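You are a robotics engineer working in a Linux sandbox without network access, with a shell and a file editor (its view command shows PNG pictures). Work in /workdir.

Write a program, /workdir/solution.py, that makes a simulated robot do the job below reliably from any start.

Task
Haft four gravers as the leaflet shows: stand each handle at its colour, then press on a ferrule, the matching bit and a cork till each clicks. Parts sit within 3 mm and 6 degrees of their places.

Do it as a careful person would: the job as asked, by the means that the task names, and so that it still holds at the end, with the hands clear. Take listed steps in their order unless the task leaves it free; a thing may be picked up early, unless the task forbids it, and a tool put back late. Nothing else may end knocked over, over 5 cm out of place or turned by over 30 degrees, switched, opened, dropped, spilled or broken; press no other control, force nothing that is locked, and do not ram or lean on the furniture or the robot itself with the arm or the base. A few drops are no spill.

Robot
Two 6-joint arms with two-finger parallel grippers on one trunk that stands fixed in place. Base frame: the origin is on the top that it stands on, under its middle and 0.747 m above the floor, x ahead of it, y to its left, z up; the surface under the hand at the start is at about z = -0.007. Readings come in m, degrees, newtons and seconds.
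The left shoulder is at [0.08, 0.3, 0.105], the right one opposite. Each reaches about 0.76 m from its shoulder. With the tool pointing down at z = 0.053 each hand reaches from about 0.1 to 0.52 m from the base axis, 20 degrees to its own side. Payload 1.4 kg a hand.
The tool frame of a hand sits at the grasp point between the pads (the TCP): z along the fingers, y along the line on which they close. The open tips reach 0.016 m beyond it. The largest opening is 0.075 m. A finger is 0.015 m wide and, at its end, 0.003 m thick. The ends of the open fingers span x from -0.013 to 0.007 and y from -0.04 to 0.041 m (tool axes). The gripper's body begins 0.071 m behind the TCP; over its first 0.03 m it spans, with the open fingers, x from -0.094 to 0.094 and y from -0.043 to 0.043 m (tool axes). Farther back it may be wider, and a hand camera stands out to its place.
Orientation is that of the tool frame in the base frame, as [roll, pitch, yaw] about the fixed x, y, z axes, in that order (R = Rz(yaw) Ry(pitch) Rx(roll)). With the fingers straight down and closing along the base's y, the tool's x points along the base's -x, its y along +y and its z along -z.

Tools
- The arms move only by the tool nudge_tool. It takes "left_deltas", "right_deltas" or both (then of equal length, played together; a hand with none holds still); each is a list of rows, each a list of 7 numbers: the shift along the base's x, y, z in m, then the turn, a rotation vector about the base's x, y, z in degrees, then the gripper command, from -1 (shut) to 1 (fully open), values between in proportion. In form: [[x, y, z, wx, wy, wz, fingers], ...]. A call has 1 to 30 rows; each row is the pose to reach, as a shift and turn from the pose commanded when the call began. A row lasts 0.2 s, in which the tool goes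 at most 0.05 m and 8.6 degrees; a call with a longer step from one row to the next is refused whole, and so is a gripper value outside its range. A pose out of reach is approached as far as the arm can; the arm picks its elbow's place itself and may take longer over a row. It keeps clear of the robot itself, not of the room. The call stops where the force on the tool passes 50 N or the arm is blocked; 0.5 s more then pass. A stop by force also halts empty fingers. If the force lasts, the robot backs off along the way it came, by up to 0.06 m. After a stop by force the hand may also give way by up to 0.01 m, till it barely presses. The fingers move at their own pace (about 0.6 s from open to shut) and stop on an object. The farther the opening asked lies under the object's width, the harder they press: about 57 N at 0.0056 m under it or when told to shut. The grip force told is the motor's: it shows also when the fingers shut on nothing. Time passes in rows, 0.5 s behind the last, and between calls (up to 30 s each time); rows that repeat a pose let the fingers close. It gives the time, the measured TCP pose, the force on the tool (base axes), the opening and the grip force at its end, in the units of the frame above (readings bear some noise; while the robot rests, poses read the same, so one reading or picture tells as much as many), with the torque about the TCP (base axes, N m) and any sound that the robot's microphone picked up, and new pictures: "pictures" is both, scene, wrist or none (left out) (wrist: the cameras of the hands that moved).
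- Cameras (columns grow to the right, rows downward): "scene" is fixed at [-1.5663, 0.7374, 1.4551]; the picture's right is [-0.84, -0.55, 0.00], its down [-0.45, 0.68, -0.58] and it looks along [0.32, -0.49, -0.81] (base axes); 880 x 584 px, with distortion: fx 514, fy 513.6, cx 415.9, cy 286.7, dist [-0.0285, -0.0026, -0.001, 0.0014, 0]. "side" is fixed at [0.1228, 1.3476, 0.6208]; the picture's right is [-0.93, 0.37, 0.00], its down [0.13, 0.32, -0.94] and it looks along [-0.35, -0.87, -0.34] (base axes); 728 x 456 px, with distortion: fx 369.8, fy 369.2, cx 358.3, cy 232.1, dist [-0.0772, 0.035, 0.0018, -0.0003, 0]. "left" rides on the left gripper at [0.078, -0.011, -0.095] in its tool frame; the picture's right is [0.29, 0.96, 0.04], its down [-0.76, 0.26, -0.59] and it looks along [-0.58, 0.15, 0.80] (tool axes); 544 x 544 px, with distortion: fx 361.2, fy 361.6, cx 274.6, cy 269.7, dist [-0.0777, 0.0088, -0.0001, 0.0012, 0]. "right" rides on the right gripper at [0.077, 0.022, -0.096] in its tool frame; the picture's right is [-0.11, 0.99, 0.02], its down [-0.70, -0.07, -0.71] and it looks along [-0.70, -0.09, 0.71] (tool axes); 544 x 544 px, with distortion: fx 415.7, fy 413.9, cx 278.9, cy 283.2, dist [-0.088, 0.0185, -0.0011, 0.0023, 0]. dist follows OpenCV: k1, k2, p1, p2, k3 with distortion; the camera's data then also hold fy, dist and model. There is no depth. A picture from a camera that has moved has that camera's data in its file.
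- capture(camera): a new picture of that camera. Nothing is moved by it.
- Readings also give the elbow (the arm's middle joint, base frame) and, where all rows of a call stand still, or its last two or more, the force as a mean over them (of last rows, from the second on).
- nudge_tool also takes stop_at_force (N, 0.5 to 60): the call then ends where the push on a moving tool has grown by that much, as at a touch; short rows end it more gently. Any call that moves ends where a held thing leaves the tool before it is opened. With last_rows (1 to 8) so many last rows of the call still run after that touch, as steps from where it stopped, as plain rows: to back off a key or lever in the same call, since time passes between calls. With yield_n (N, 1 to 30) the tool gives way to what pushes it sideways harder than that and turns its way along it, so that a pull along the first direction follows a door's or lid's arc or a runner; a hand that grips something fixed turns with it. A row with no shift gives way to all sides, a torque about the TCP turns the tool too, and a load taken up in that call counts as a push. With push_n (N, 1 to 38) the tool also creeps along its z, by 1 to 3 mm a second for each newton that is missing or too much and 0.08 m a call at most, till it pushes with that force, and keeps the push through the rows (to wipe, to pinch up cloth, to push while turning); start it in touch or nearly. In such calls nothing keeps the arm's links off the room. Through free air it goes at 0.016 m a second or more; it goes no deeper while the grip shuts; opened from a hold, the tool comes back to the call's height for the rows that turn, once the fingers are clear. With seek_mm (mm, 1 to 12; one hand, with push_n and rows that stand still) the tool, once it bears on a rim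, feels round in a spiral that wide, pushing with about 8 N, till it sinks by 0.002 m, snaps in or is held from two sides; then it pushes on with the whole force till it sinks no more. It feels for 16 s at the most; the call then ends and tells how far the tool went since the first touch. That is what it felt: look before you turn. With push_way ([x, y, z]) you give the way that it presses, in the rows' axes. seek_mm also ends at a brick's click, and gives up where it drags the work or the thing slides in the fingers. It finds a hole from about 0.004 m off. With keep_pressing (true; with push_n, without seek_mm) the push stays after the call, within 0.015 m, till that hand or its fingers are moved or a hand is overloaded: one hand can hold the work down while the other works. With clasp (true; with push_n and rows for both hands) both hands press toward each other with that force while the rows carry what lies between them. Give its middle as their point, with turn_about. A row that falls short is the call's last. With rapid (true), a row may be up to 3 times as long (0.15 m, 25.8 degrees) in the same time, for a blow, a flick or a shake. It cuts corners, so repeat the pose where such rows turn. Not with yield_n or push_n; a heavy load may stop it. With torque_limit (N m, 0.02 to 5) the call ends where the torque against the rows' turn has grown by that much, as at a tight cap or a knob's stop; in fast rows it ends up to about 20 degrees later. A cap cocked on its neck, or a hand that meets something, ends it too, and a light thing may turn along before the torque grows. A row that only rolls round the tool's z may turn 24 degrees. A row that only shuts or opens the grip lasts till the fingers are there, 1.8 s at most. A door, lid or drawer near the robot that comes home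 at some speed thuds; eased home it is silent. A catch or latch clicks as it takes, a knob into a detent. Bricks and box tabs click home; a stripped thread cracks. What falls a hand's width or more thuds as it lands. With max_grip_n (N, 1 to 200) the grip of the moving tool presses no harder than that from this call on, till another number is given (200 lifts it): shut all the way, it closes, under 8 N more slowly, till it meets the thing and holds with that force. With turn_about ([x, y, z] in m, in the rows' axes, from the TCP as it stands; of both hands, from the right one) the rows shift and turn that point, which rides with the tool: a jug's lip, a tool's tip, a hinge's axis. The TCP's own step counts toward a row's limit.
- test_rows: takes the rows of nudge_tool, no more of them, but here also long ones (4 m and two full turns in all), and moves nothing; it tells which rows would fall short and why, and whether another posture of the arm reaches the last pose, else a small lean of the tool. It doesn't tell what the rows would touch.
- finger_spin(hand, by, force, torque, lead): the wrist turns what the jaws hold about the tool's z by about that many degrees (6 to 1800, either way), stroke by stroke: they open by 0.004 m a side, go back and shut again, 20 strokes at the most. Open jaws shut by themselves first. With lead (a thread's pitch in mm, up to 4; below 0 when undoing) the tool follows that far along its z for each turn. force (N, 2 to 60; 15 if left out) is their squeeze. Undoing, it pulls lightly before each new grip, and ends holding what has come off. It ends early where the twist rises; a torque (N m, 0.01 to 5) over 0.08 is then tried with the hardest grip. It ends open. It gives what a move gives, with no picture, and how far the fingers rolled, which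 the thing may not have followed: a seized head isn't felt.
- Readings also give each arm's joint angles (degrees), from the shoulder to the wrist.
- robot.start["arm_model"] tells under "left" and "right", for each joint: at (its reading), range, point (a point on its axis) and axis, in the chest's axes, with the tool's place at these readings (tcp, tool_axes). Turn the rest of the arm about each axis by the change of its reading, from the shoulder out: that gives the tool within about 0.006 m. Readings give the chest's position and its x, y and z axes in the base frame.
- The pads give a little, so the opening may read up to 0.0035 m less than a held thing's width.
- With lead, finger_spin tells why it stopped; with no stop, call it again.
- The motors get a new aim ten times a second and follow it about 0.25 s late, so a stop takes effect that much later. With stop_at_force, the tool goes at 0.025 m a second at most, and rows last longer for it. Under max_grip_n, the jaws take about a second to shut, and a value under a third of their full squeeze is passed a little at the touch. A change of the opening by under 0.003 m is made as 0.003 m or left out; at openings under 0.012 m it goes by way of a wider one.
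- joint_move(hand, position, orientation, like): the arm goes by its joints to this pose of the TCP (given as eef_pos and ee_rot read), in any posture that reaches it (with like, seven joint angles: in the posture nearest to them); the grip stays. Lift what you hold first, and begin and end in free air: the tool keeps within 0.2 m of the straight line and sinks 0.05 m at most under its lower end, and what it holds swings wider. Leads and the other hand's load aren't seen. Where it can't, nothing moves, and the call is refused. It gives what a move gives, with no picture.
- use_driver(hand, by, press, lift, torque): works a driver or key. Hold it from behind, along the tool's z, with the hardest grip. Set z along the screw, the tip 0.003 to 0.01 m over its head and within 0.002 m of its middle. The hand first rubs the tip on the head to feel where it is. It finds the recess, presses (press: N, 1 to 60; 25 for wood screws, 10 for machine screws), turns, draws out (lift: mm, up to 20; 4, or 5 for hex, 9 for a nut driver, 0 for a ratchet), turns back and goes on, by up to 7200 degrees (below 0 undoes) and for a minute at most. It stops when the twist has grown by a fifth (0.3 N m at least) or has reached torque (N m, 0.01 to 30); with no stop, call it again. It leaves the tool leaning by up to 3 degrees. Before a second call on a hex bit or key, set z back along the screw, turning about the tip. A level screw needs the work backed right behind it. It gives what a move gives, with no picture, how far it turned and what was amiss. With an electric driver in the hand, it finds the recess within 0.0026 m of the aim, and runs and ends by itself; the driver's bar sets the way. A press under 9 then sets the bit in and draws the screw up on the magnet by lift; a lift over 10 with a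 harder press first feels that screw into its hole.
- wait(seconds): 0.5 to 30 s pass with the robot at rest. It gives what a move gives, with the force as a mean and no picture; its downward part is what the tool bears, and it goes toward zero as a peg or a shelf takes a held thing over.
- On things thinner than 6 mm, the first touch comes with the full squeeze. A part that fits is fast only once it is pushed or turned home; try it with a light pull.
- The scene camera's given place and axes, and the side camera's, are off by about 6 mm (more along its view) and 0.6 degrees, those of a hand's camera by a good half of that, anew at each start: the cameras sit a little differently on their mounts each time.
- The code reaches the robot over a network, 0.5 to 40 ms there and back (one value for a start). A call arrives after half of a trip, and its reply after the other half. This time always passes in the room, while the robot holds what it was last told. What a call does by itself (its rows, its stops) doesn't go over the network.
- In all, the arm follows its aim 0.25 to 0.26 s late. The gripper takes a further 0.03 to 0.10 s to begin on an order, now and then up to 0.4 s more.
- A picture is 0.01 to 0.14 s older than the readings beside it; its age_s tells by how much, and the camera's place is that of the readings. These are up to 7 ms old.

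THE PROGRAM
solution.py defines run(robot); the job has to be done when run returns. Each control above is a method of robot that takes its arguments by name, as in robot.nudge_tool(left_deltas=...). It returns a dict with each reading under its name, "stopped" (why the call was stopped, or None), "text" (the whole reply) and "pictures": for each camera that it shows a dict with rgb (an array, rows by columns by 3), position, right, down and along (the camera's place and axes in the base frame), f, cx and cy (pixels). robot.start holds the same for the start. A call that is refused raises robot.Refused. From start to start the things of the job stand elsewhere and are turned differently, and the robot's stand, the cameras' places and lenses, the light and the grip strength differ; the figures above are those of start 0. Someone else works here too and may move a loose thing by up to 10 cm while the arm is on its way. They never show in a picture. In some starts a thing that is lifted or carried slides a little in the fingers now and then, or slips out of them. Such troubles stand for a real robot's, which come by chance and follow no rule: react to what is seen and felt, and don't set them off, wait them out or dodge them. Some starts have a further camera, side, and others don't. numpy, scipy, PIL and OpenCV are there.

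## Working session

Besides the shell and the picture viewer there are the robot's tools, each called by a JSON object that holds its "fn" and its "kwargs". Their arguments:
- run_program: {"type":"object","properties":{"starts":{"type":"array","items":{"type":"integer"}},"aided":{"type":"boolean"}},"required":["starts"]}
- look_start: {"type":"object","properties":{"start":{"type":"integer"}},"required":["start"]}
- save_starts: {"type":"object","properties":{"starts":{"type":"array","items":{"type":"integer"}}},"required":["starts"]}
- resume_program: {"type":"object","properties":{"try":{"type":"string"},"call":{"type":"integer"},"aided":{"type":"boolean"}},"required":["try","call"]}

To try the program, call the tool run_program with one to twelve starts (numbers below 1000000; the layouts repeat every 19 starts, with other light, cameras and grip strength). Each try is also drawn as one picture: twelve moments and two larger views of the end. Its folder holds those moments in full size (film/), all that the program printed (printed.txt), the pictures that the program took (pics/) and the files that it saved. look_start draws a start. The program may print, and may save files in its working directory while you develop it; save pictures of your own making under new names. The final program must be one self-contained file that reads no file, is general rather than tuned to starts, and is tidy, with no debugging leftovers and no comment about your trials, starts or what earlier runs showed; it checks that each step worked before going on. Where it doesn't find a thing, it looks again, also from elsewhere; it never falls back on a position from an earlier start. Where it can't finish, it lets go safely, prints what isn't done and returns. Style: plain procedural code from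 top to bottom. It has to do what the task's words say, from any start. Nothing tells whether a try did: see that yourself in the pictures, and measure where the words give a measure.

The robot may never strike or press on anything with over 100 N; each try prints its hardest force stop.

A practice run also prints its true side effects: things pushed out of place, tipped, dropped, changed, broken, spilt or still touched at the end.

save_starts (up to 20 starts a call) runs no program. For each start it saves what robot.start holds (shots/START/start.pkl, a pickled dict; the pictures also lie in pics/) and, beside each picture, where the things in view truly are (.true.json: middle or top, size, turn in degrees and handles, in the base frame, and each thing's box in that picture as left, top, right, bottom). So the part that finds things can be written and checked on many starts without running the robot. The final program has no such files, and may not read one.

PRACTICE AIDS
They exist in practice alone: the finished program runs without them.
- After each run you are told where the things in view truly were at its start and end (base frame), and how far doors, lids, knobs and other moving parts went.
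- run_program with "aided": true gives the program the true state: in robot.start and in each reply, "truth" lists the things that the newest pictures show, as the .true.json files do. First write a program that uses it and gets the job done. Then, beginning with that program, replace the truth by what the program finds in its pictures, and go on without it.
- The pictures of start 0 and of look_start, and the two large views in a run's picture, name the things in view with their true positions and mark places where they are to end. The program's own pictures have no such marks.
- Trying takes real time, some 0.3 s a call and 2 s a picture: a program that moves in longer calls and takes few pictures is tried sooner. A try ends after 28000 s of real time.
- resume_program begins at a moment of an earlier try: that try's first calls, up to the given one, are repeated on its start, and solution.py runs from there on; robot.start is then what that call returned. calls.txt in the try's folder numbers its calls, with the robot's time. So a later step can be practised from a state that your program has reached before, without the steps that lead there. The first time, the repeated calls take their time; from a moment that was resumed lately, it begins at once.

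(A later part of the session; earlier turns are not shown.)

```bash
cd /workdir && cat src/p4_find.py src/p5_motion.py
```

```text
# ---------------------------------------------------------------- finding things

def likeness(colours, name):
    logs = np.log(colours + 8)
    hue = np.array(HUES[name], np.float32)
    return np.exp(-0.5 * (((logs[..., ::2] - logs[..., 1:2] - hue[:2]) / hue[2:]) ** 2).sum(-1))


def colours_at(views, points, screens=(), known=()):
    """The colour of each point in each view, and how much that view counts for it.

    It does not count where one of the screens hides the point, or where it shows a known solid.
    """
    colours = np.zeros((len(views),) + points.shape, np.float32)
    weights = np.zeros(colours.shape[:-1], np.float32)
    for view, colour, weight in zip(views, colours, weights):
        pixels, eye = project(view, points), view["camera"][:3, 3]
        seen = in_picture(view, pixels)
        seen[seen] = ~behind_fingers(view, points[seen], 2.5 * MM)
        seen[seen] = ~hidden_by(screens, eye, points[seen]) & ~hidden_by(known, eye, points[seen], 2.5 * MM, 3)
        colour[seen] = sample(cv2.blur(view["image"], (3, 3)), pixels[seen])
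        weight[seen] = np.minimum(1, 0.28 / np.linalg.norm(points[seen] - eye, axis=1)) ** 4
    return colours, weights / (weights.sum(0) + 0.2)


def rebalance(hand, views, gain):
    job[hand]["gain"] *= gain
    for view in views:
        view["image"] *= gain


def balance_on_fingers(hand, views):
    """Take the camera's colour cast out: the fingers are grey."""
    z, side = combinations(np.linspace(-35, -5, 40) * MM, [1, -1])
    colours = []
    for view in views:
        y = side * (view["width"] + np.interp(z, FINGER_Z, FINGER_THICK)) / 2
        colours.append(sample(view["image"], project(dict(view, camera=job[hand]["mount"]), np.c_[0 * z + FINGER_FRONT, y, z])))
    grey = np.vstack(colours).mean(0)
    rebalance(hand, views, grey.mean() / grey)


def balance_on_holder(hand, views):
    """Bring both cameras to the same colours and brightness: the holder's top is grey."""
    x, y = combinations(np.linspace(-25, 25, 20), SOCKET_PITCH * np.arange(-1, 2))
    colours, weights = colours_at(views, carry(job["holder"], np.c_[x, y, 0 * x + HOLDER_TOP] * job["mm"]))
    if weights.any():
        rebalance(hand, views, HOLDER_GREY / np.median(colours[weights > 0], 0))


def match_rectangle(views, hue, height, xs, half_y):
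    """The level pose at which a rectangle best covers a patch of this hue."""
    colours, weights = colours_at(views, TABLE + height * UP)
    votes = (weights * (np.minimum(likeness(colours, hue), 0.6) - 0.25)).sum(0)
    patch = np.stack(np.mgrid[-115:116, -115:116, :1], -1)[:, :, 0] * CELL
    best = (-np.inf, None)
    for yaw in np.arange(-60, 61, 2) * DEG:
        x, y, _ = np.moveaxis(patch @ turn(yaw * UP), -1, 0)
        beyond = np.maximum(np.maximum(xs[0] - x, x - xs[1]), np.abs(y) - half_y)
        score = cv2.filter2D(votes, -1, 2.0 * (beyond < 0) - (beyond < 0.025), borderType=cv2.BORDER_CONSTANT)
        if score.max() > best[0]:
            best = (score.max(), frame(TABLE.reshape(-1, 3)[score.argmax()] + height * UP, turn(yaw * UP)))
    return best[1]


def find_holder(views):
    mm, solids = job["mm"], other_solids(*sum(job["stacks"], []))
    guess = match_rectangle(views, "grey", job["board"][2, 3] + HOLDER_TOP * mm, np.array(HOLDER_X) * mm, HOLDER_HALF_Y * mm)
    for pose in (shifted(guess, -HOLDER_TOP * mm * UP), job["holder"]):
        fit = fit_edges(pose, level_spread(6 * MM, 3 * DEG), lambda at: [visible_edges(view, holder_edges(at), solids) for view in views])
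        if fit["found"] > 120 and fit["share"] > LEAST_SHARE:
            move_fixture("holder", fit["pose"])
            job["holder_known"] = True
            break
    return job["holder_known"]


def read_tabs(views):
    tabs = np.c_[np.full(4, (HOLDER_X[0] + TAB_X) / 2), socket_y(np.arange(4)), np.full(4, HOLDER_TOP)]
    colours, weights = colours_at(views, carry(job["holder"], tabs * job["mm"]))
    votes = np.stack([(weights * likeness(colours, colour)).sum(0) for colour in COLOURS], 1)
    job["sockets"] = [COLOURS[index] for index in linear_sum_assignment(-np.sqrt(votes))[1]]


def find_leaflet(views):
    guess = match_rectangle(views, "grey", table_height() + LEAFLET_LIFT, (0, 1), LEAFLET_HALF)
    guess = guess @ frame([0, 0, 0], turn([0, -LEAFLET_SLOPE, 0]))
    fits = [fit_edges(guess @ frame([0, aside, 0]), spread([5 * MM, 15 * MM, 1e-5], [1e-4, 1e-4, 2 * DEG]),
                      lambda at: [visible_edges(view, leaflet_edges(at), []) for view in views]) for aside in (0, -0.04, 0.04)]
    job["leaflet"] = max(fits, key=lambda fit: fit["found"])["pose"]


def calibrate(views):
    """Find the board, the parts' size, both arms' errors, the holder and the leaflet from the first views."""
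    own = {hand: [view for view in views if view["hand"] == hand] for hand in SIDE}
    for hand in SIDE:
        job[hand]["mount"] = fit_mount(job[hand]["mount"], own[hand])["pose"]
        balance_on_fingers(hand, own[hand])
    for view in views:
        view["camera"] = true_tool(view["hand"], view["joints"]) @ job[view["hand"]]["mount"]
    job["board"] = match_rectangle(views, "felt", 5 * MM, np.array([-1, 1]) * FELT_HALF[0] * MM, FELT_HALF[1] * MM)
    for adrift in ("board", "board", None):
        job["adrift"] = adrift
        forget_errors()
        waiting = sorted(views, key=lambda view: -in_sight(view, board_edges()[:, :3]).sum())
        for least in (160, 110, 60):
            waiting = [view for view in waiting if not locate(view, least=least)]
    job.update(adrift="holder", holder=job["board"])
    doubt_anew(0, np.zeros((7, 7)))
    located = [view for view in views if view["located"]]
    if any(sum(view["hand"] == hand for view in located) < 2 for hand in SIDE) or not find_holder(located):
        return False
    for hand in SIDE:
        balance_on_holder(hand, own[hand])
    read_tabs(located)
    find_leaflet(located)
    return True


def nearest_views(views, point, count):
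    seeing = [view for view in views if in_sight(view, point[None])[0]]
    return sorted(seeing, key=lambda view: np.linalg.norm(view["camera"][:3, 3] - point) - 0.06 * view["located"])[:count]


def blurred(values, weights, size):
    both = cv2.GaussianBlur(np.dstack([values * weights, weights]).astype(np.float32), (0, 0), size / CELL)
    return both[..., 0] / (both[..., 1] + 1e-3)


def hue_patches(part, colours, weights):
    seen = weights.sum(0)
    votes = (weights * likeness(colours, part["colour"] or part["kind"])).sum(0)
    return blurred(votes, seen + 0.1, 0.7 * radius_of(part["kind"])) - blurred(votes, seen, 1.4 * radius_of(part["kind"]))


def bright_patches(colours, weights):
    """Round patches that are brighter than the ground, as the corks are."""
    brightness = np.log(colours @ np.float32([0.7, 0.3, 0]) + 20)
    votes = sum(weight * (layer - blurred(layer, weight > 0, 20 * MM)) for layer, weight in zip(brightness, weights))
    (xx, xy), (_, yy) = (np.gradient(slope) for slope in np.gradient(blurred(votes, np.ones(votes.shape), 5 * MM)))
    return -2.5 * (xx + yy + np.hypot(xx - yy, 2 * xy))


def over_ground(points, height):
    """The points that high over what a part would rest on; a standing handle or bit reaches down to the felt."""
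    ground = ground_height(points, fixed_solids()[:2 if height > 22 * job["mm"] else 4])
    return points * [1, 1, 0] + (ground + height)[..., None] * UP


def likely_spots(part, views, heights, count):
    """Where the part may be, best first, going by what shows at these heights over the ground."""
    tabs = box_solid(job["holder"], [(HOLDER_X[0], TAB_X), (-HOLDER_HALF_Y, HOLDER_HALF_Y), (10, HOLDER_TOP)], job["mm"])
    _, _, rack, holder, *known = fixed_solids() + other_solids()
    known += {"cork": [rack, holder], "ferrule": [rack, tabs]}.get(part["kind"], [tabs])
    layers = [colours_at(views, over_ground(TABLE, height), [rack, holder], known) for height in heights]
    score = np.max([bright_patches(*shown) if part["kind"] == "cork" else hue_patches(part, *shown) for shown in layers], 0)
    job["score"] = score.copy()
    spots = []
    while len(spots) < count and score.max() > 0.03:
        spots.append(TABLE.reshape(-1, 3)[score.argmax()])
        score[np.linalg.norm(TABLE - spots[-1], axis=-1) < 13 * MM] = 0
    return spots


def ways_to_lie(kind):
    """Standing, lying and leaning: how high a part's colour is, and where its axis may point."""
    band = SHAPES[kind]["band"]
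    level = np.arange(0, 360, 18) * DEG if band else np.arange(0, 180, 22.5) * DEG
    level = np.c_[np.cos(level), np.sin(level), 0 * level]
    slopes = (-0.25, 0.25) if band else (-0.8, -0.35, 0.35, 0.8)
    return [(np.mean(band) * job["mm"] if band else 0.8 * length_of(kind), [UP]), (radius_of(kind), level),
            (radius_of(kind) + 5 * MM, np.vstack([level + slope * UP for slope in slopes]))]


def examine(part, spot, ways, views):
    """The best fit of the part with its colour over this spot."""
    kind, band = part["kind"], SHAPES[part["kind"]]["band"]
    best = dict(share=0, found=0)
    for (height, axes), handicap in zip(ways, (0, 0, 0.08)):
        middle = over_ground(spot, height)
        for axis in axes if best["share"] < SURE_SHARE else []:
            fit = dict(pose=frame(middle, axes_along(axis)))
            if band or axis[2] > 0.9:
                fit["pose"] = shifted(fit["pose"], middle - point_on(kind, fit["pose"], ways[0][0] / job["mm"]))
            covariance = spread(np.array([0.45, 0.45, 0]) * radius_of(kind) + 2 * MM * UP, (1.5 if axis[2] > 0.9 else 7) * DEG)
            for narrowing in (1, 2, 8):
                fit = fit_part(part, fit["pose"], covariance / narrowing, views)
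                if fit["share"] < max(0.25, 0.7 * best["share"]):
                    break
            if fit["found"] > 90 and fit["share"] - handicap > best["share"] and can_rest(part, fit["pose"]):
                best = dict(fit, share=fit["share"] - handicap)
    return best


def hole_evidence(part, views):
    """Above zero if the views put the cork's hole in its foot, below zero if in its top."""
    pose, evidence = part["pose"], 0.0
    solids = fixed_solids() + other_solids(part)
    for end in (-1, 1):
        rings = [circle_edges(end * length_of("cork") / 2 * UP, radius * job["mm"], 16)[:, :3] for radius in (1, 2.2, 4.7, 6)]
        rings = carry(pose, np.reshape(rings, (2, -1, 3)))
        for view in views:
            ray = view["camera"][:3, 3] - rings[0, 0]
            facing = end * unit(ray) @ pose[:3, 2]
            shown = in_sight(view, rings) & ~hidden_by(solids, view["camera"][:3, 3], rings, MM)
            if facing > 0.25 and shown[0].all() and shown[1].mean() > 0.6:
                middle, ring = sample(view["image"], project(view, rings)).sum(-1)
                darkness = np.log(np.percentile(ring[shown[1]], 20) / np.percentile(middle, 12))
                evidence -= end * np.clip(darkness / 0.07 - 1, -1, 2) * (facing * 0.3 / np.linalg.norm(ray)) ** 2
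    return evidence


def orient_cork(part, views):
    part["hole"] += hole_evidence(part, views)
    if part["hole"] < 0:
        part.update(pose=frame(part["pose"][:3, 3], axes_along(-part["pose"][:3, 2])), hole=-part["hole"])


def find_parts(views):
    """Look in the views for the parts whose place is not known."""
    for count, needed in ((1, SURE_SHARE), (3, LEAST_SHARE)):
        for name in dict.fromkeys(name_of(part) for part in job["parts"] if part["pose"] is None):
            missing = [part for part in job["parts"] if part["pose"] is None and name_of(part) == name]
            ways = ways_to_lie(missing[0]["kind"])[:count]
            for spot in likely_spots(missing[0], views, [height for height, _ in ways[:2]], len(missing) + (6 if name == "cork" else 3)):
                if missing and distances(other_solids(), over_ground(spot, 8 * MM), MM) > 0:
                    fit = examine(missing[0], spot, ways, nearest_views(views, over_ground(spot, 15 * MM), 5))
                    if fit["share"] > needed and distances(other_solids(), fit["pose"][:3, 3], MM) > 0:
                        missing[0].update(pose=frame(fit["pose"][:3, 3], axes_along(fit["pose"][:3, 2])), hole=0.0)
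                        if name == "cork":
                            orient_cork(missing[0], views)
                        missing.pop(0)


def name_of(part):
    return f"{part['colour']} {part['kind']}" if part["colour"] else part["kind"]


# ---------------------------------------------------------------- moving
# Friction holds each joint back from its aim by bias + lag * (direction of its last motion).

def begin(robot):
    job.clear()
    job.update(robot=robot, mm=MM, sockets=list(COLOURS), stacks=[[], [], [], []], parts=[])
    for hand in SIDE:
        tool, picture = read_tool(robot.start, hand), robot.start["pictures"][hand]
        axes = Rotation.from_matrix(np.c_[picture["right"], picture["down"], picture["along"]]).as_matrix()
        joints = solve_joints(hand, tool)
        job[hand] = dict(joints=joints, aim=joints, way=np.zeros(6), bias=np.zeros(6), lag=JOINT_LAG.copy(),
                         opening=FULL_OPENING, width=robot.start[hand + "_width"], held=None, gain=np.ones(3),
                         errors=np.zeros((6, 6)), mount=np.linalg.inv(tool) @ frame(picture["position"], axes))


def send(hand, aims, **options):
    """Play a row for each joint aim. Tells whether all of them were played."""
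    arm = job[hand]
    grip = float(np.clip(2 * arm["opening"] / FULL_OPENING - 1, -1, 1))
    for first in range(0, len(aims), 30):
        batch = np.array(aims[first:first + 30])
        start = arm_chain(hand, arm["aim"])[0]
        rows = [(twist_between(start, pose) / np.repeat([1, DEG], 3)).tolist() + [grip] for pose in arm_chain(hand, batch)[0]]
        reply = job["reply"] = job["robot"].nudge_tool(**{hand + "_deltas": rows}, **options)
        joints = solve_joints(hand, read_tool(reply, hand))
        arm.update(joints=joints, aim=batch[-1], width=reply[hand + "_width"], force=np.array(reply[hand + "_ft_force"]),
                   way=np.clip(arm["way"] + (joints - arm["joints"]) / (0.15 * DEG), -1, 1))
        if reply["stopped"] or "out of reach" in reply["text"]:
            arm["aim"] = joints + arm["bias"]
            return False
    return True


def lead_along(hand, path):
    """Aims that make the joints follow `path` in spite of their friction."""
    arm = job[hand]
    pending = np.clip(arm["aim"] - arm["joints"] - arm["bias"], -1.5 * arm["lag"], 1.5 * arm["lag"])
    if np.abs(path[-1] - arm["joints"]).max() > 1.5 * DEG:
        pending *= 0
    lead, last, aims = np.zeros(6), arm["joints"], []
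    for joints in path:
        way = np.sign(joints - last) * (np.abs(joints - last) > JOINT_STEP)
        lead = np.where(way, way * np.maximum(arm["lag"], way * pending), lead)
        last = np.where(way, joints, last)
        aims.append(np.where(lead, joints, last) + arm["bias"] + lead)
    return aims


def follow(hand, path, **options):
    """Go through free air along a path of joint readings, and learn the joints' friction from where it ends."""
    arm = job[hand]
    before, aims = arm["joints"], lead_along(hand, path)
    if not send(hand, aims + aims[-1:], **options):
        return False
    way = np.sign(aims[-1] - path[-1] - arm["bias"])
    short = (arm["aim"] - arm["joints"] - arm["bias"]) * way - arm["lag"]
    short = np.clip(short, -JOINT_LAG, JOINT_LAG) * (np.abs(arm["joints"] - before) > 0.2 * DEG)
    arm["lag"] = np.clip(arm["lag"] + 0.12 * short, 0.3 * JOINT_LAG, 3 * JOINT_LAG)
    arm["bias"] = arm["bias"] + 0.12 * short * way
    return True


def tool_pose(hand):
    return true_tool(hand, job[hand]["joints"], job[hand]["way"])


def paced(hand, corners, step):
    """Rows along the straight joint paths between `corners`, at most `step` long, with a soft start and end."""
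    fine = np.vstack([np.linspace(a, b, 40) for a, b in zip(corners, corners[1:])])
    poses = arm_chain(hand, fine)[0]
    angles = Rotation.from_matrix(poses[1:, :3, :3] @ np.swapaxes(poses[:-1, :3, :3], 1, 2)).magnitude()
    way = np.r_[0, np.cumsum(np.maximum(np.linalg.norm(np.diff(poses[:, :3, 3], axis=0), axis=1), 0.3 * angles) + 1e-9)]
    speeds = np.ones(1)
    while speeds.sum() * step / 3 < way[-1]:
        count = np.arange(1, len(speeds) + 2)
        speeds = np.minimum(3, np.minimum(count, count[::-1]))
    marks = np.cumsum(speeds) / speeds.sum() * way[-1]
    return np.stack([np.interp(marks, way, column) for column in fine.T], 1)


def straight_path(hand, pose):
    """Joint readings that take the tool along a straight line to `pose`."""
    arm = job[hand]
    start = tool_pose(hand)
    path = joints_for(hand, nudged(start, np.linspace(0, 1, 7)[1:, None] * twist_between(start, pose)))
    play = arm["errors"][5]
    ahead = path - arm["joints"] - play * arm["way"]
    return [arm["joints"], *(path - play * np.clip(arm["way"] + ahead / (0.05 * DEG), -1, 1))]


def reach(hand, pose, step=20 * MM, within=None):
    """Go straight to `pose`, and correct till the tool is `within` that distance of it."""
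    for _ in range(1 if within is None else 3):
        path = straight_path(hand, pose)
        if joint_room(np.array(path[1:])).min() < 0 or not follow(hand, paced(hand, path, step)):
            return False
        miss = twist_between(tool_pose(hand), pose)
        if within is None or max(np.linalg.norm(miss[:3]), 0.03 * np.linalg.norm(miss[3:])) < within:
            break
    return True


def trim(hand, local, goal, within=0.3 * MM):
    """Bring the tool's point `local` over `goal` by the wrist alone, which makes the finest steps.

    Gives the turn of the shoulder that lowers the point onto the goal from there.
    """
    arm = job[hand]
    for attempt in range(9):
        point = carry(tool_pose(hand), local)
        slopes = jacobian(hand, arm["joints"], point)[:3, [1, 3, 4]]
        turns = np.linalg.solve(slopes, goal - point)
        wanted = turns * (np.linalg.norm(slopes * turns, axis=0) > within * (1 + 0.12 * attempt))
        if not wanted[1:].any() or attempt == 8:
            return turns[0]
        follow(hand, [arm["joints"] + [0, 0, 0, wanted[1], wanted[2], 0]])


def push(hand, point, force, sink=0.0):
    """Press straight down with `force` at `point`, as it would be after sinking by `sink`."""
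    arm = job[hand]
    slopes = jacobian(hand, arm["joints"], point)
    onward = np.linalg.solve(slopes, np.r_[-UP, 0, 0, 0])
    aim = (arm["joints"] + arm["bias"] + sink * onward - force * slopes[2] / JOINT_STIFFNESS
           + arm["lag"] * np.tanh(2 * onward) * (force > 0))
    aims = paced(hand, [arm["aim"], np.clip(aim, JOINT_LOW, JOINT_HIGH)], 12 * MM)
    return send(hand, [*aims, aims[-1], aims[-1]])


def set_fingers(hand, opening, **options):
    job[hand]["opening"] = opening
    send(hand, [job[hand]["aim"]] * 4, **options)


def photograph(hand):
    arm = job[hand]
    send(hand, [arm["aim"]], pictures="wrist")
    view = make_view(job["reply"], hand)
    view["image"] *= arm["gain"]
    return dict(view, joints=arm["joints"], way=arm["way"])


def look(hand):
    view = photograph(hand)
    locate(view)
    return view
```

```bash
cd /workdir && cat src/p6_plan.py
```

```text
# ---------------------------------------------------------------- keeping clear

def hand_spheres(hand):
    """Spheres that fill the shut gripper: centre, radius, and the side to which each moves as it opens."""
    rows = []
    for z in np.array([14.7, 10, 4, -3, -11, -21, -33, -46, -56]) * MM:
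        radius = np.interp(z, FINGER_Z, FINGER_THICK) / 2
        back, front = np.interp(z, FINGER_Z, FINGER_BACK) + radius, FINGER_FRONT - radius
        for x in np.linspace(back, front, 2 + int((front - back) / (5 * MM + radius))):
            rows += [(x, side * radius, z, radius, side) for side in (1, -1)]
    rows += [(x, y, -0.078, 0.018, 0) for x in np.linspace(-0.08, -0.009, 4) for y in (-0.027, 0, 0.027)]
    rows += [(-WRIST_TO_TCP[0], 0, z, 0.032, 0) for z in (-0.11, -0.145, -0.18)]
    lens = carry(job[hand]["mount"], -0.01 * UP)
    rows += [(*point, 0.012, 0) for point in np.linspace((-0.01, 0, -0.125), lens, 6)[:-1]]
    return np.array(rows + [(*lens, 0.022, 0)])


def arm_spheres(hand, tools, openings):
    """Centres of the spheres that fill the hand and its arm, their radii, and the room each should have."""
    spheres = hand_spheres(hand)
    local = spheres[:, :3] + np.multiply.outer(openings, spheres[:, 4:] * [0, 0.5, 0])
    _, points, directions = arm_chain(hand, joints_for(hand, tools))
    elbow, bend, wrist = np.moveaxis(points[..., 2:5, :], -2, 0)
    links = ([elbow + share * (bend - elbow) for share in np.linspace(0, 1, 7)] + [(bend + wrist) / 2]
             + [wrist + out * SIDE[hand] * directions[..., 4, :] for out in (0.035, 0.07)])
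    radii = np.r_[spheres[:, 3], np.full(len(links), 0.036)]
    margins = np.r_[np.minimum(3 * MM + 0.13 * (FINGER_Z[-1] - spheres[:, 2]), 15 * MM), np.full(len(links), 25 * MM)]
    return np.concatenate([carry(tools, local), np.stack(links, -2)], -2), radii, margins


def obstacles(hand, *left_out):
    other = OTHER[hand]
    centres, radii, _ = arm_spheres(other, tool_pose(other), job[other]["width"])
    idle = [(frame(centre), (radius + 0.02) * UP, radius + 0.02) for centre, radius in zip(centres, radii) if not 2 * MM < radius < 15 * MM]
    return fixed_solids() + other_solids(job[hand]["held"], *left_out) + idle + [(frame(UP), (1 - HEADROOM) * UP, 2)]


def clearance(hand, tools, solids):
    """How far the arm and what it holds stay from the solids at each of these poses, up to TRAVEL_ROOM."""
    arm = job[hand]
    centres, radii, margins = arm_spheres(hand, tools, np.full(len(tools), max(arm["width"], arm["opening"])))
    radii = radii + 0.3 * margins
    if arm["held"]:
        load = carry(arm["hold"], wall_points(arm["held"]["kind"])[::3])
        centres, radii = np.concatenate([centres, carry(tools, load)], 1), np.r_[radii, np.zeros(len(load))]
    return np.minimum((distances(solids, centres, TRAVEL_ROOM + radii.max()) - radii).min(1), TRAVEL_ROOM)


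def route(hand, goal):
    """Legs of a short and roomy way to the joint readings `goal`: each leg's end and its least clearance."""
    ends, solids = np.array([job[hand]["joints"], goal]), obstacles(hand)
    lift, back = (values[:, None] for values in combinations([0.03, 0.06, 0.1, 0.15], [0, 0.05]))
    tools = true_tool(hand, ends)
    random = np.random.default_rng(0)
    stops = [joints_for(hand, shifted(tool, lift * UP - back * tool[:3, 2])) for tool in tools]
    stops.append(ends[0] + random.uniform(-0.1, 1.1, (24, 6)) * (ends[1] - ends[0]) - random.random((24, 6)) * [0, 0.6, 0.3, 0.3, 0, 0])
    stops = np.vstack([ends, np.clip(np.vstack(stops), JOINT_LOW + 3 * DEG, JOINT_HIGH - 3 * DEG)])
    costs = np.linalg.norm((stops[:, None] - stops) * JOINT_LEVER, axis=2) + 0.03
    least, rooms = min(5 * MM, clearance(hand, tools, solids).min() - 1.5 * MM), {}
    while True:
        totals, onward = dijkstra(costs, indices=1, return_predecessors=True)
        if np.isinf(totals[0]):
            return []
        legs = [(0, onward[0])]
        while legs[-1][1] != 1:
            legs.append((legs[-1][1], onward[legs[-1][1]]))
        if all(leg in rooms for leg in legs):
            return [(stops[leg[1]], rooms[leg]) for leg in legs]
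        for a, b in [leg for leg in legs if leg not in rooms]:
            room = clearance(hand, true_tool(hand, np.linspace(stops[a], stops[b], int(costs[a, b] / 0.01))), solids)
            rooms[a, b] = rooms[b, a] = room.min()
            costs[a, b] = costs[b, a] = costs[a, b] * (1 + 40 * np.mean((1 - room / TRAVEL_ROOM) ** 2)) if room.min() > least else np.inf


def travel(hand, goal):
    """Go round all that is in the way to the joint readings `goal`."""
    path = [job[hand]["joints"]]
    for end, room in route(hand, goal):
        path += list(paced(hand, [path[-1], end], np.interp(room, [5 * MM, 20 * MM], [15 * MM, 36 * MM])))
    return len(path) > 1 and follow(hand, path[1:])


def take_turn(hand):
    """Send the other arm out of the way."""
    if np.abs(job[OTHER[hand]]["joints"] - PARKED).max() > 5 * DEG:
        travel(OTHER[hand], PARKED)


def rise(hand, height):
    """Draw the fingers off what lies between them by this much, or by as much as the arm can."""
    tool = tool_pose(hand)
    poses = shifted(tool, np.linspace(1, 0.1, 10)[:, None] * height * way_out(tool))
    return any(reach(hand, pose, 14 * MM) for pose in poses[joint_room(joints_for(hand, poses)) > 1.5 * DEG][:1])


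# ---------------------------------------------------------------- choosing how to hold a part
# A hold is the part's pose in the tool frame. A stance is the tool's pose for a hold at some place.

def way_out(tools):
    """The direction nearest to straight up in which the pads can slide."""
    return unit(UP - tools[..., 2:3, 1] * tools[..., :3, 1])


def grip_on(kind, hold):
    """The width between the fingers, and the length along which the pads bear on the part."""
    if abs(hold[1, 2]) > 0.7:
        return length_of(kind), 8 * MM
    heights, radii = np.array(SHAPES[kind]["wall"], float).T
    along = np.arange(0.25, heights[-1], 0.5)
    radii = np.interp(along, heights, radii) * job["mm"]
    x, _, z = point_on(kind, hold, along[:, None]).T
    outside = np.max([z - FINGER_Z[-1], x - FINGER_FRONT, np.interp(z, FINGER_Z, FINGER_BACK) - x], 0)
    widest = radii[outside < 2.5 * MM].max(initial=0)
    return 2 * widest, 0.5 * job["mm"] * ((outside < 0) & (x > -7 * MM) & (z > -16 * MM) & (radii > widest - 0.3 * MM)).sum()


def holds_for(kind):
    """The sound holds on a kind of part. A ferrule's ends are alike, so it needs fewer."""
    slants = np.arange(-90, 76, 15) if kind == "ferrule" else np.arange(-165, 181, 15)
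    holds = [frame(point - point_on(kind, frame(0 * UP, axes.T), height), axes.T)
             for axes in tool_axes(0, slants * DEG) for height in SHAPES[kind]["grips"] for point in PAD_POINTS]
    if not SHAPES[kind]["band"]:
        holds += [frame(PAD_POINTS[0], axes_along([0, side, 0])) for side in (1, -1)]
    return np.array([hold for hold in holds if grip_on(kind, hold)[1] > 4.5 * MM])


def grip_costs(kind, holds):
    return np.array([8 * MM / max(grip_on(kind, hold)[1], 2 * MM) for hold in holds]) ** 2


def hover_height(kind, holds, tools):
    """How far the tool has to rise for the fingertips to be well over the part."""
    poses = tools @ holds
    top = poses[..., 2, 3] + np.abs(poses[..., 2, 2]) * length_of(kind) / 2
    return np.maximum(top - carry(tools, FINGER_TIP)[..., 2] + 16 * MM, 36 * MM)


def pressing_costs(hand, kind, joints, tools, foot):
    """What makes a stance bad for fitting a part: a wrist that gives, a poor aim, no board in sight."""
    slopes = jacobian(hand, joints, foot)[:, :3]
    give = -0.7 * SHAPES[kind]["press"] * slopes[:, 2] / JOINT_STIFFNESS
    steering = np.linalg.svd(unit(np.swapaxes(slopes[:, :, [1, 3, 4]], 1, 2)), compute_uv=False)[:, -1]
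    gaze = np.arccos(-(tools @ job[hand]["mount"])[:, 2, 2])
    return (np.where((joint_room(joints + give) > 0) & (np.abs(tools[:, 2, 1]) < 0.5), 0, np.inf) + (give ** 2).sum(1) / (14 * DEG) ** 2
            + (0.3 / steering) ** 2 + np.clip((gaze - 60 * DEG) / (20 * DEG), 0, 2))


def crowding(hand, tools, openings, solids):
    """The cost of how near the fingertips and the rest of the arm come to the solids; endless if too near."""
    centres, radii, margins = arm_spheres(hand, tools, openings)
    tight = np.maximum(1 - (distances(solids, centres, (radii + margins).max()) - radii) / margins, 0)
    tips = margins < 4 * MM
    return np.where(tight.max(1) < 0.72, 3 * tight[:, tips].max(1) ** 2 + 5 * tight[:, ~tips].max(1) ** 2, np.inf)


def stances(hand, kind, pose, holds, solids, fitting=False):
    """For each hold, the cost, the tool's pose and the opening of the best stance with the part at `pose`."""
    spins = turn(np.arange(24)[:, None] * 15 * DEG * UP)
    if kind == "ferrule":
        spins = np.vstack([spins, spins * [1, -1, -1]])
    tools = frame(pose[:3, 3], axes_along(pose[:3, 2]) @ spins) @ np.linalg.inv(holds)[:, None]
    hovers = shifted(tools, (0.04 if fitting else hover_height(kind, holds[:, None], tools)[..., None]) * way_out(tools))
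    joints = joints_for(hand, tools)
    room = np.minimum(joint_room(joints), joint_room(joints_for(hand, hovers)))
    good = (room > 2.5 * DEG) & (tools[..., 2, 2] < 0.3) & (np.abs(tools[..., 2, 1]) < 0.75)
    costs = np.full(good.shape, np.inf)
    openings = np.zeros(good.shape) + [[grip_on(kind, hold)[0]] for hold in holds]
    costs[good] = crowding(hand, tools[good], openings[good], solids)
    good = np.isfinite(costs)
    opened = np.array([np.maximum(costs[good], crowding(hand, tools[good], openings[good] + spare, solids)) + 0.8 * number
                       for number, spare in enumerate(SPARE_OPENINGS)])
    openings[good] += np.array(SPARE_OPENINGS)[opened.argmin(0)]
    eyes = carry(hovers[good], job[hand]["mount"][:3, 3])
    costs[good] = (opened.min(0) + 1.5 * np.maximum(1 - room[good] / (15 * DEG), 0) ** 2
                   + 2 * hidden_by(solids, eyes, pose[:3, 3] + 15 * MM * fitting * UP)
                   + 4 * tools[good, 2, 1] ** 2 + 0.12 * ((joints[good] - PARKED)[:, [0, 4, 5]] ** 2).sum(1))
    if fitting:
        costs[good] += pressing_costs(hand, kind, joints[good], tools[good], point_on(kind, pose, 0))
    for failed in job["failures"]:
        costs += 1.5 * (np.linalg.norm((tools - failed) * [1, 1, 1, 15], axis=(2, 3)) < 0.7)
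    best = np.arange(len(holds)), costs.argmin(1)
    return costs[best], tools[best], openings[best]


def level_of(kind):
    return list(SHAPES).index(kind)


def sockets_for(part):
    """The sockets whose gravers still lack a part like this."""
    return [index for index, stack in enumerate(job["stacks"])
            if len(stack) <= level_of(part["kind"]) and part["colour"] in (None, job["sockets"][index])]


def later_obstacles(hand, part):
    """The obstacles as they will stand when it is this part's turn."""
    earlier = list(SHAPES)[:level_of(part["kind"])]
    seated = [solid for kind in earlier for index in range(4) for solid in part_solids(kind, seat_pose(kind, index))]
    return obstacles(hand, part, *[other for other in job["parts"] if other["kind"] in earlier]) + seated


def seating_costs(part, holds):
    """For each hand and hold, the cost of fitting the part to a graver."""
    kind = part["kind"]
    return {hand: grip_costs(kind, holds) + np.min([stances(hand, kind, seat_pose(kind, index), holds, later_obstacles(hand, part), True)[0]
                                                    for index in sockets_for(part)], 0) for hand in SIDE}


def cheapest_pick(part, pose, holds, onward, surroundings=obstacles):
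    """The best way to pick the part up from `pose`, given what each hand's holds cost from there on."""
    plans = [dict(cost=np.inf)]
    for hand, later in onward.items():
        usable = np.isfinite(later)
        if usable.any():
            costs, tools, openings = stances(hand, part["kind"], pose, holds[usable], surroundings(hand, part))
            costs = costs + later[usable]
            plans.append(dict(cost=costs.min(), hand=hand, part=part, tool=tools[costs.argmin()], opening=openings[costs.argmin()]))
    return min(plans, key=lambda plan: plan["cost"])


def standing_on(kind, spot, axis):
    axes = axes_along(axis)
    return frame(spot - (wall_points(kind) @ axes[2]).min() * UP, axes)


def rests_for(part):
    """Poses in which to let go of the part over free felt, each with the cost of going on from where it settles."""
    kind, holds = part["kind"], holds_for(part["kind"])
    seating = seating_costs(part, holds)
    x, y = combinations(np.linspace(-72, 72, 7), np.linspace(-150, 200, 15))
    spots = carry(job["board"], np.c_[x, y, 0 * x] * job["mm"])
    room = distances(fixed_solids()[2:] + other_solids(part), spots + 8 * MM * UP, 0.06) - 0.08 * np.abs(x + 30) * MM
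    elevations = [0, 25, -25, 90] + {"ferrule": [58], "cork": [-90]}.get(kind, [])
    rests = []
    for region in (y < -60, np.abs(y) <= 60, y > 60):
        spot, onward = spots[region][room[region].argmax()], {}
        for elevation, azimuth in zip(*combinations(elevations, np.arange(8) * 45 * DEG)):
            if abs(elevation) < 90 or azimuth == 0:
                level = np.array([np.cos(azimuth), np.sin(azimuth), 0])
                axis = np.cos(elevation * DEG) * level + np.sin(elevation * DEG) * UP
                settled = tuple(level if abs(elevation) < 45 else np.sign(elevation) * UP)
                if settled not in onward:
                    onward[settled] = cheapest_pick(part, standing_on(kind, spot, settled), holds, seating, later_obstacles)["cost"]
                risk = 3 * np.linalg.norm(axis - settled) + 6 * (kind == "bit" and elevation == 90)
                rests.append((standing_on(kind, spot + MM * UP, axis), REGRIP_COST + risk + min(onward[settled], 4 * REGRIP_COST)))
    return rests


def plan_regrip(part):
    """How to pick the part up so as to put it down where it can be held better."""
    kind, holds, rests = part["kind"], holds_for(part["kind"]), rests_for(part)
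    onward = {}
    for hand in SIDE:
        solids = obstacles(hand, part)
        usable = np.isfinite(stances(hand, kind, part["pose"], holds, solids)[0])
        onward[hand] = np.where(usable, grip_costs(kind, holds), np.inf)
        if usable.any():
            onward[hand][usable] += np.min([stances(hand, kind, pose, holds[usable], solids)[0] + cost for pose, cost in rests], 0)
    return cheapest_pick(part, part["pose"], holds, onward)


def bare_pick_cost(part, surroundings=obstacles):
    holds = holds_for(part["kind"])
    return cheapest_pick(part, part["pose"], holds, dict.fromkeys(SIDE, grip_costs(part["kind"], holds)), surroundings)["cost"]


def choose_pick(parts):
    """Which of these parts of one kind is easiest to fit next, and how to pick it up."""
    holds = holds_for(parts[0]["kind"])
    seating = {name: seating_costs(part, holds) for name, part in {name_of(part): part for part in parts}.items()}
    plans = [cheapest_pick(part, part["pose"], holds, seating[name_of(part)]) for part in parts]
    if min(plan["cost"] for plan in plans) > 2 * REGRIP_COST:
        plans.append(plan_regrip(min(parts, key=bare_pick_cost)))
    return min(plans, key=lambda plan: plan["cost"])


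def choose_goal(hand, may_fit):
    """Where the held part is to go: the socket (None for a rest on the felt), the stance, and the opening to let go."""
    part, holds, solids = job[hand]["held"], job[hand]["hold"][None], obstacles(hand)
    goals = []
    for index in sockets_for(part) if may_fit else []:
        if len(job["stacks"][index]) == level_of(part["kind"]):
            costs, tools, openings = stances(hand, part["kind"], seat_pose(part["kind"], index), holds, solids, True)
            goals.append(dict(cost=costs[0], index=index, tool=tools[0], opening=openings[0]))
    if not any(goal["cost"] < 1.5 * REGRIP_COST for goal in goals):
        for pose, onward in rests_for(part):
            costs, tools, openings = stances(hand, part["kind"], pose, holds, solids)
            goals.append(dict(cost=costs[0] + onward, index=None, tool=tools[0], opening=openings[0]))
    return min(goals, key=lambda goal: goal["cost"])
```

```bash
cd /workdir && cat dev.py e5.py
```

```text
# ---- dev only
import pickle,time
np.set_printoptions(precision=2,suppress=True,linewidth=220)
LOG=[]
def say(*a): print(len(LOG)-1,*a,file=open('say.txt','a'))
class Spy:
    def __init__(s,r): s.r=r; s.start=r.start; s.Refused=r.Refused; LOG.append(dict(r.start))
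    def nudge_tool(s,**k):
        r=s.r.nudge_tool(**k); d=dict(r); d['args']=k; d['before']={h:{n:np.copy(job[h][n]) for n in('aim','joints','bias','lag','way')} for h in SIDE}; LOG.append(d)
        x=[l for l in r['text'].split('\n') if not l.startswith(('left_','right_','chest','time_s','left joints','right joints'))]
        if x or r['stopped']: say('   !!',r['stopped'],x)
        return r
def dump(): pickle.dump((LOG,{k:v for k,v in job.items() if k!='robot'}),open('log.pkl','wb'))
def truth_parts(T):
    P=[]
    for t in T:
        kind={'handle':'handle','ferrule':'ferrule','bit':'bit','guard':'cork'}.get(t['name'].split()[-1])
        if kind: P.append(dict(kind=kind,colour=t['name'].split()[0] if kind in('handle','bit') else None,pose=frame(t['centre']),tilt=t['tilt'],yaw=t['yaw']))
    return P
def jgo(h,q): return follow(h,paced(h,[job[h]['joints'],np.array(q)],.04))
def go(h,T):
    q=joints_for(h,T)
    if joint_room(q)<0: say('UNREACH',q/DEG); raise SystemExit
    return jgo(h,q)
def st(h,tag):
    r=job['reply']; a=job[h]; say(tag,h,'t',r['time_s'],'tcp',tool_pose(h)[:3,3]*1000,'F',r[h+'_ft_force'],r[h+'_moment'],'w',r[h+'_width'],r[h+'_grasp_force'],'lead',(a['aim']-a['joints'])/DEG)
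def pick(h,p,tipz,R,op):
    def G(): return frame(point_on(p['kind'],p['pose'],tipz)-R@[.001,0,.016],R)
    job[h]['opening']=op
    go(h,frame([*G()[:2,3],.13],R)); reach(h,shifted(G(),.03*UP)); v=look(h)
    f=fit_part(p,p['pose'],spread([2*MM,2*MM,.5*MM],.5*DEG),[v]); p['pose']=f['pose']; say('pre',v['located'],f['found'],f['sought'])
    reach(h,shifted(G(),.01*UP),within=2*MM); reach(h,G(),step=.006,within=1*MM); st(h,'at'); say('miss',twist_between(tool_pose(h),G())*1000)
    look(h); set_fingers(h,0); st(h,'shut'); v=look(h)
    f=fit_part(p,p['pose'],spread(2*MM,3*DEG),[v]); inc=np.linalg.inv(v['camera'])@f['pose']; say('held',f['found'],f['sought'],twist_between(p['pose'],f['pose'])*1000)
    reach(h,shifted(tool_pose(h),.03*UP),step=.01); reach(h,frame([*G()[:2,3],.135],R)); v=look(h)
    f=fit_part(p,v['camera']@inc,spread(1.5*MM,3*DEG),[v]); say('lifted',f['found'],f['sought'],twist_between(v['camera']@inc,f['pose'])*1000,np.sqrt(np.diag(f['covariance']))*1000)
    return job[h]['mount']@np.linalg.inv(v['camera'])@f['pose']
def over(h,p,hold,spot,R):
    def T(gap):
        a=(R@hold[:3,:3])[:,2]; R2=turn(np.cross(a,UP))@R
        return frame(spot+gap*UP-R2@point_on(p['kind'],hold,0),R2)
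    t=T(.025); go(h,frame([*t[:2,3],max(.135,t[2,3])],t[:3,:3]))
    for gap in (.015,.004):
        reach(h,T(gap),within=2*MM); v=look(h); tp=v['camera']@np.linalg.inv(job[h]['mount'])
        f=fit_part(p,tp@hold,spread(1*MM,2*DEG),[v]); say('over',v['located'],f['found'],f['sought'],twist_between(tp@hold,f['pose'])*1000); hold=np.linalg.inv(tp)@f['pose']
    loc=point_on(p['kind'],hold,0); goal=carry(tool_pose(h)@np.linalg.inv(tp),spot); say('res',(goal-spot)*1000)
    sh=trim(h,loc,goal); say('trimmed',(carry(tool_pose(h),loc)-goal)*1000)
    q=job[h]['joints']; send(h,lead_along(h,np.linspace(q,q+[0,sh+.8*DEG,0,0,0,0],6))); say('lowered',(carry(tool_pose(h),loc)-goal)*1000,job[h]['force'])
    return T
def body(robot):
    begin(Spy(robot)); V=[]
    for h,s in SIDE.items():
        reach(h,frame([.37,s*.32,.16],tool_axes(0,5*DEG)),.04)
        for q in ([38,0,94,84,110,-55],[62,16,78,84,110,-35]): jgo(h,np.array(q)*DEG); V.append(photograph(h))
        for p,hd,tl in (([.22,s*.04,.165],-20,5),([.3,s*.2,.18],-70,35)): go(h,frame(p,tool_axes(s*hd*DEG,tl*DEG))); V.append(photograph(h))
        go(h,frame([.25,s*.36,.17],tool_axes(0,10*DEG)))
    say(calibrate(V),job['board'][:3,3],job['mm'])
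    P=[p for p in truth_parts(robot.start['truth']) if not p['tilt']]
    for p in P: p['pose']=fit_part(p,p['pose'],spread(3*MM,.5*DEG),V)['pose']
    get=lambda k,c=None:[p for p in P if p['kind']==k and p['colour']==c][0]
    h='left'; R=tool_axes(-30*DEG,15*DEG); H=get('handle','red')
    hold=pick(h,H,22,R,.045); sock=carry(job['board'],np.array([SOCKET_X,socket_y(0),HOLDER_TOP])*job['mm'])
    T=over(h,H,hold,sock,R)
    for d in (-.019,):
        send(h,lead_along(h,paced(h,straight_path(h,T(d)),.004))); st(h,'in%g'%d)
    set_fingers(h,.045); reach(h,shifted(tool_pose(h),.07*UP),.01); v=look(h)
    f=fit_part(H,frame(sock+(SOCKET_FLOOR-HOLDER_TOP+33.75)*job['mm']*UP),spread([.5*MM,.5*MM,4*MM],1*DEG),[v]); H['pose']=f['pose']
    say('seated',f['found'],f['sought'],carry(np.linalg.inv(job['board']),point_on('handle',f['pose'],0))/job['mm'],f['pose'][:2,2]/DEG)
    reach(h,frame([*tool_pose(h)[:2,3],.135],R))
    R=tool_axes(-30*DEG,30*DEG)
    F=get('ferrule'); hold=pick(h,F,4.5,R,.034); T=over(h,F,hold,point_on('handle',H['pose'],67.5),R)
    press(h,T,F,hold)
    set_fingers(h,.034); reach(h,shifted(tool_pose(h),.04*UP),.01); look(h); go(h,frame([.25,.36,.17],tool_axes(0,10*DEG)))
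    h='right'; R=tool_axes(65*DEG,33*DEG); Bt=get('bit','red'); hold=pick(h,Bt,26,R,.03)
    go(h,frame([.3,-.15,.18],R)); T=over(h,Bt,hold,point_on('handle',H['pose'],67.5),R)
    press(h,T,Bt,hold)
    set_fingers(h,.03); reach(h,shifted(tool_pose(h),-.05*R[:,2]),.01); v=look(h)
    f=fit_part(Bt,frame(point_on('handle',H['pose'],67.5-18+46.4)),spread(2*MM,1*DEG),[v]); Bt['pose']=f['pose']; say('bit',f['found'],f['sought'],carry(np.linalg.inv(job['board']),point_on('bit',f['pose'],0))/job['mm'],f['pose'][:2,2]/DEG)
    reach(h,shifted(tool_pose(h),-.05*R[:,2])); go(h,frame([.25,-.36,.17],tool_axes(0,10*DEG)))
    h='left'; R=tool_axes(-75*DEG,35*DEG); C=get('cork'); go(h,frame([.38,.2,.2],R)); go(h,frame([.42,.04,.2],R))
    hold=pick(h,C,8,R,.034); go(h,frame([.42,.04,.205],R)); T=over(h,C,hold,point_on('bit',Bt['pose'],92.8),R)
    press(h,T,C,hold)
    set_fingers(h,.034); reach(h,shifted(tool_pose(h),-.05*R[:,2]),.01); v=look(h)
def press(h,T,p,hold):
    for n,sink in ((1,.005),(1,.005),(2,.005),(3,.003),(6,0),(10,0),(14,0),(18,0),(22,0),(26,0),(30,0),(34,0)):
        push(h,point_on(p['kind'],tool_pose(h)@hold,0),n,sink); r=job['reply']; say('push',n,-twist_between(tool_pose(h),T(0))*1000,r[h+'_ft_force'],r[h+'_moment'],(job[h]['aim']-job[h]['joints'])/DEG)
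        if 'heard' in r: break
    photograph(h)
    for n in (n/2,2,0):
        push(h,point_on(p['kind'],tool_pose(h)@hold,0),n); say('relax',-twist_between(tool_pose(h),T(0))*1000,job[h]['force'])
    photograph(h)
def run(robot):
    try: body(robot)
    finally: dump()
```

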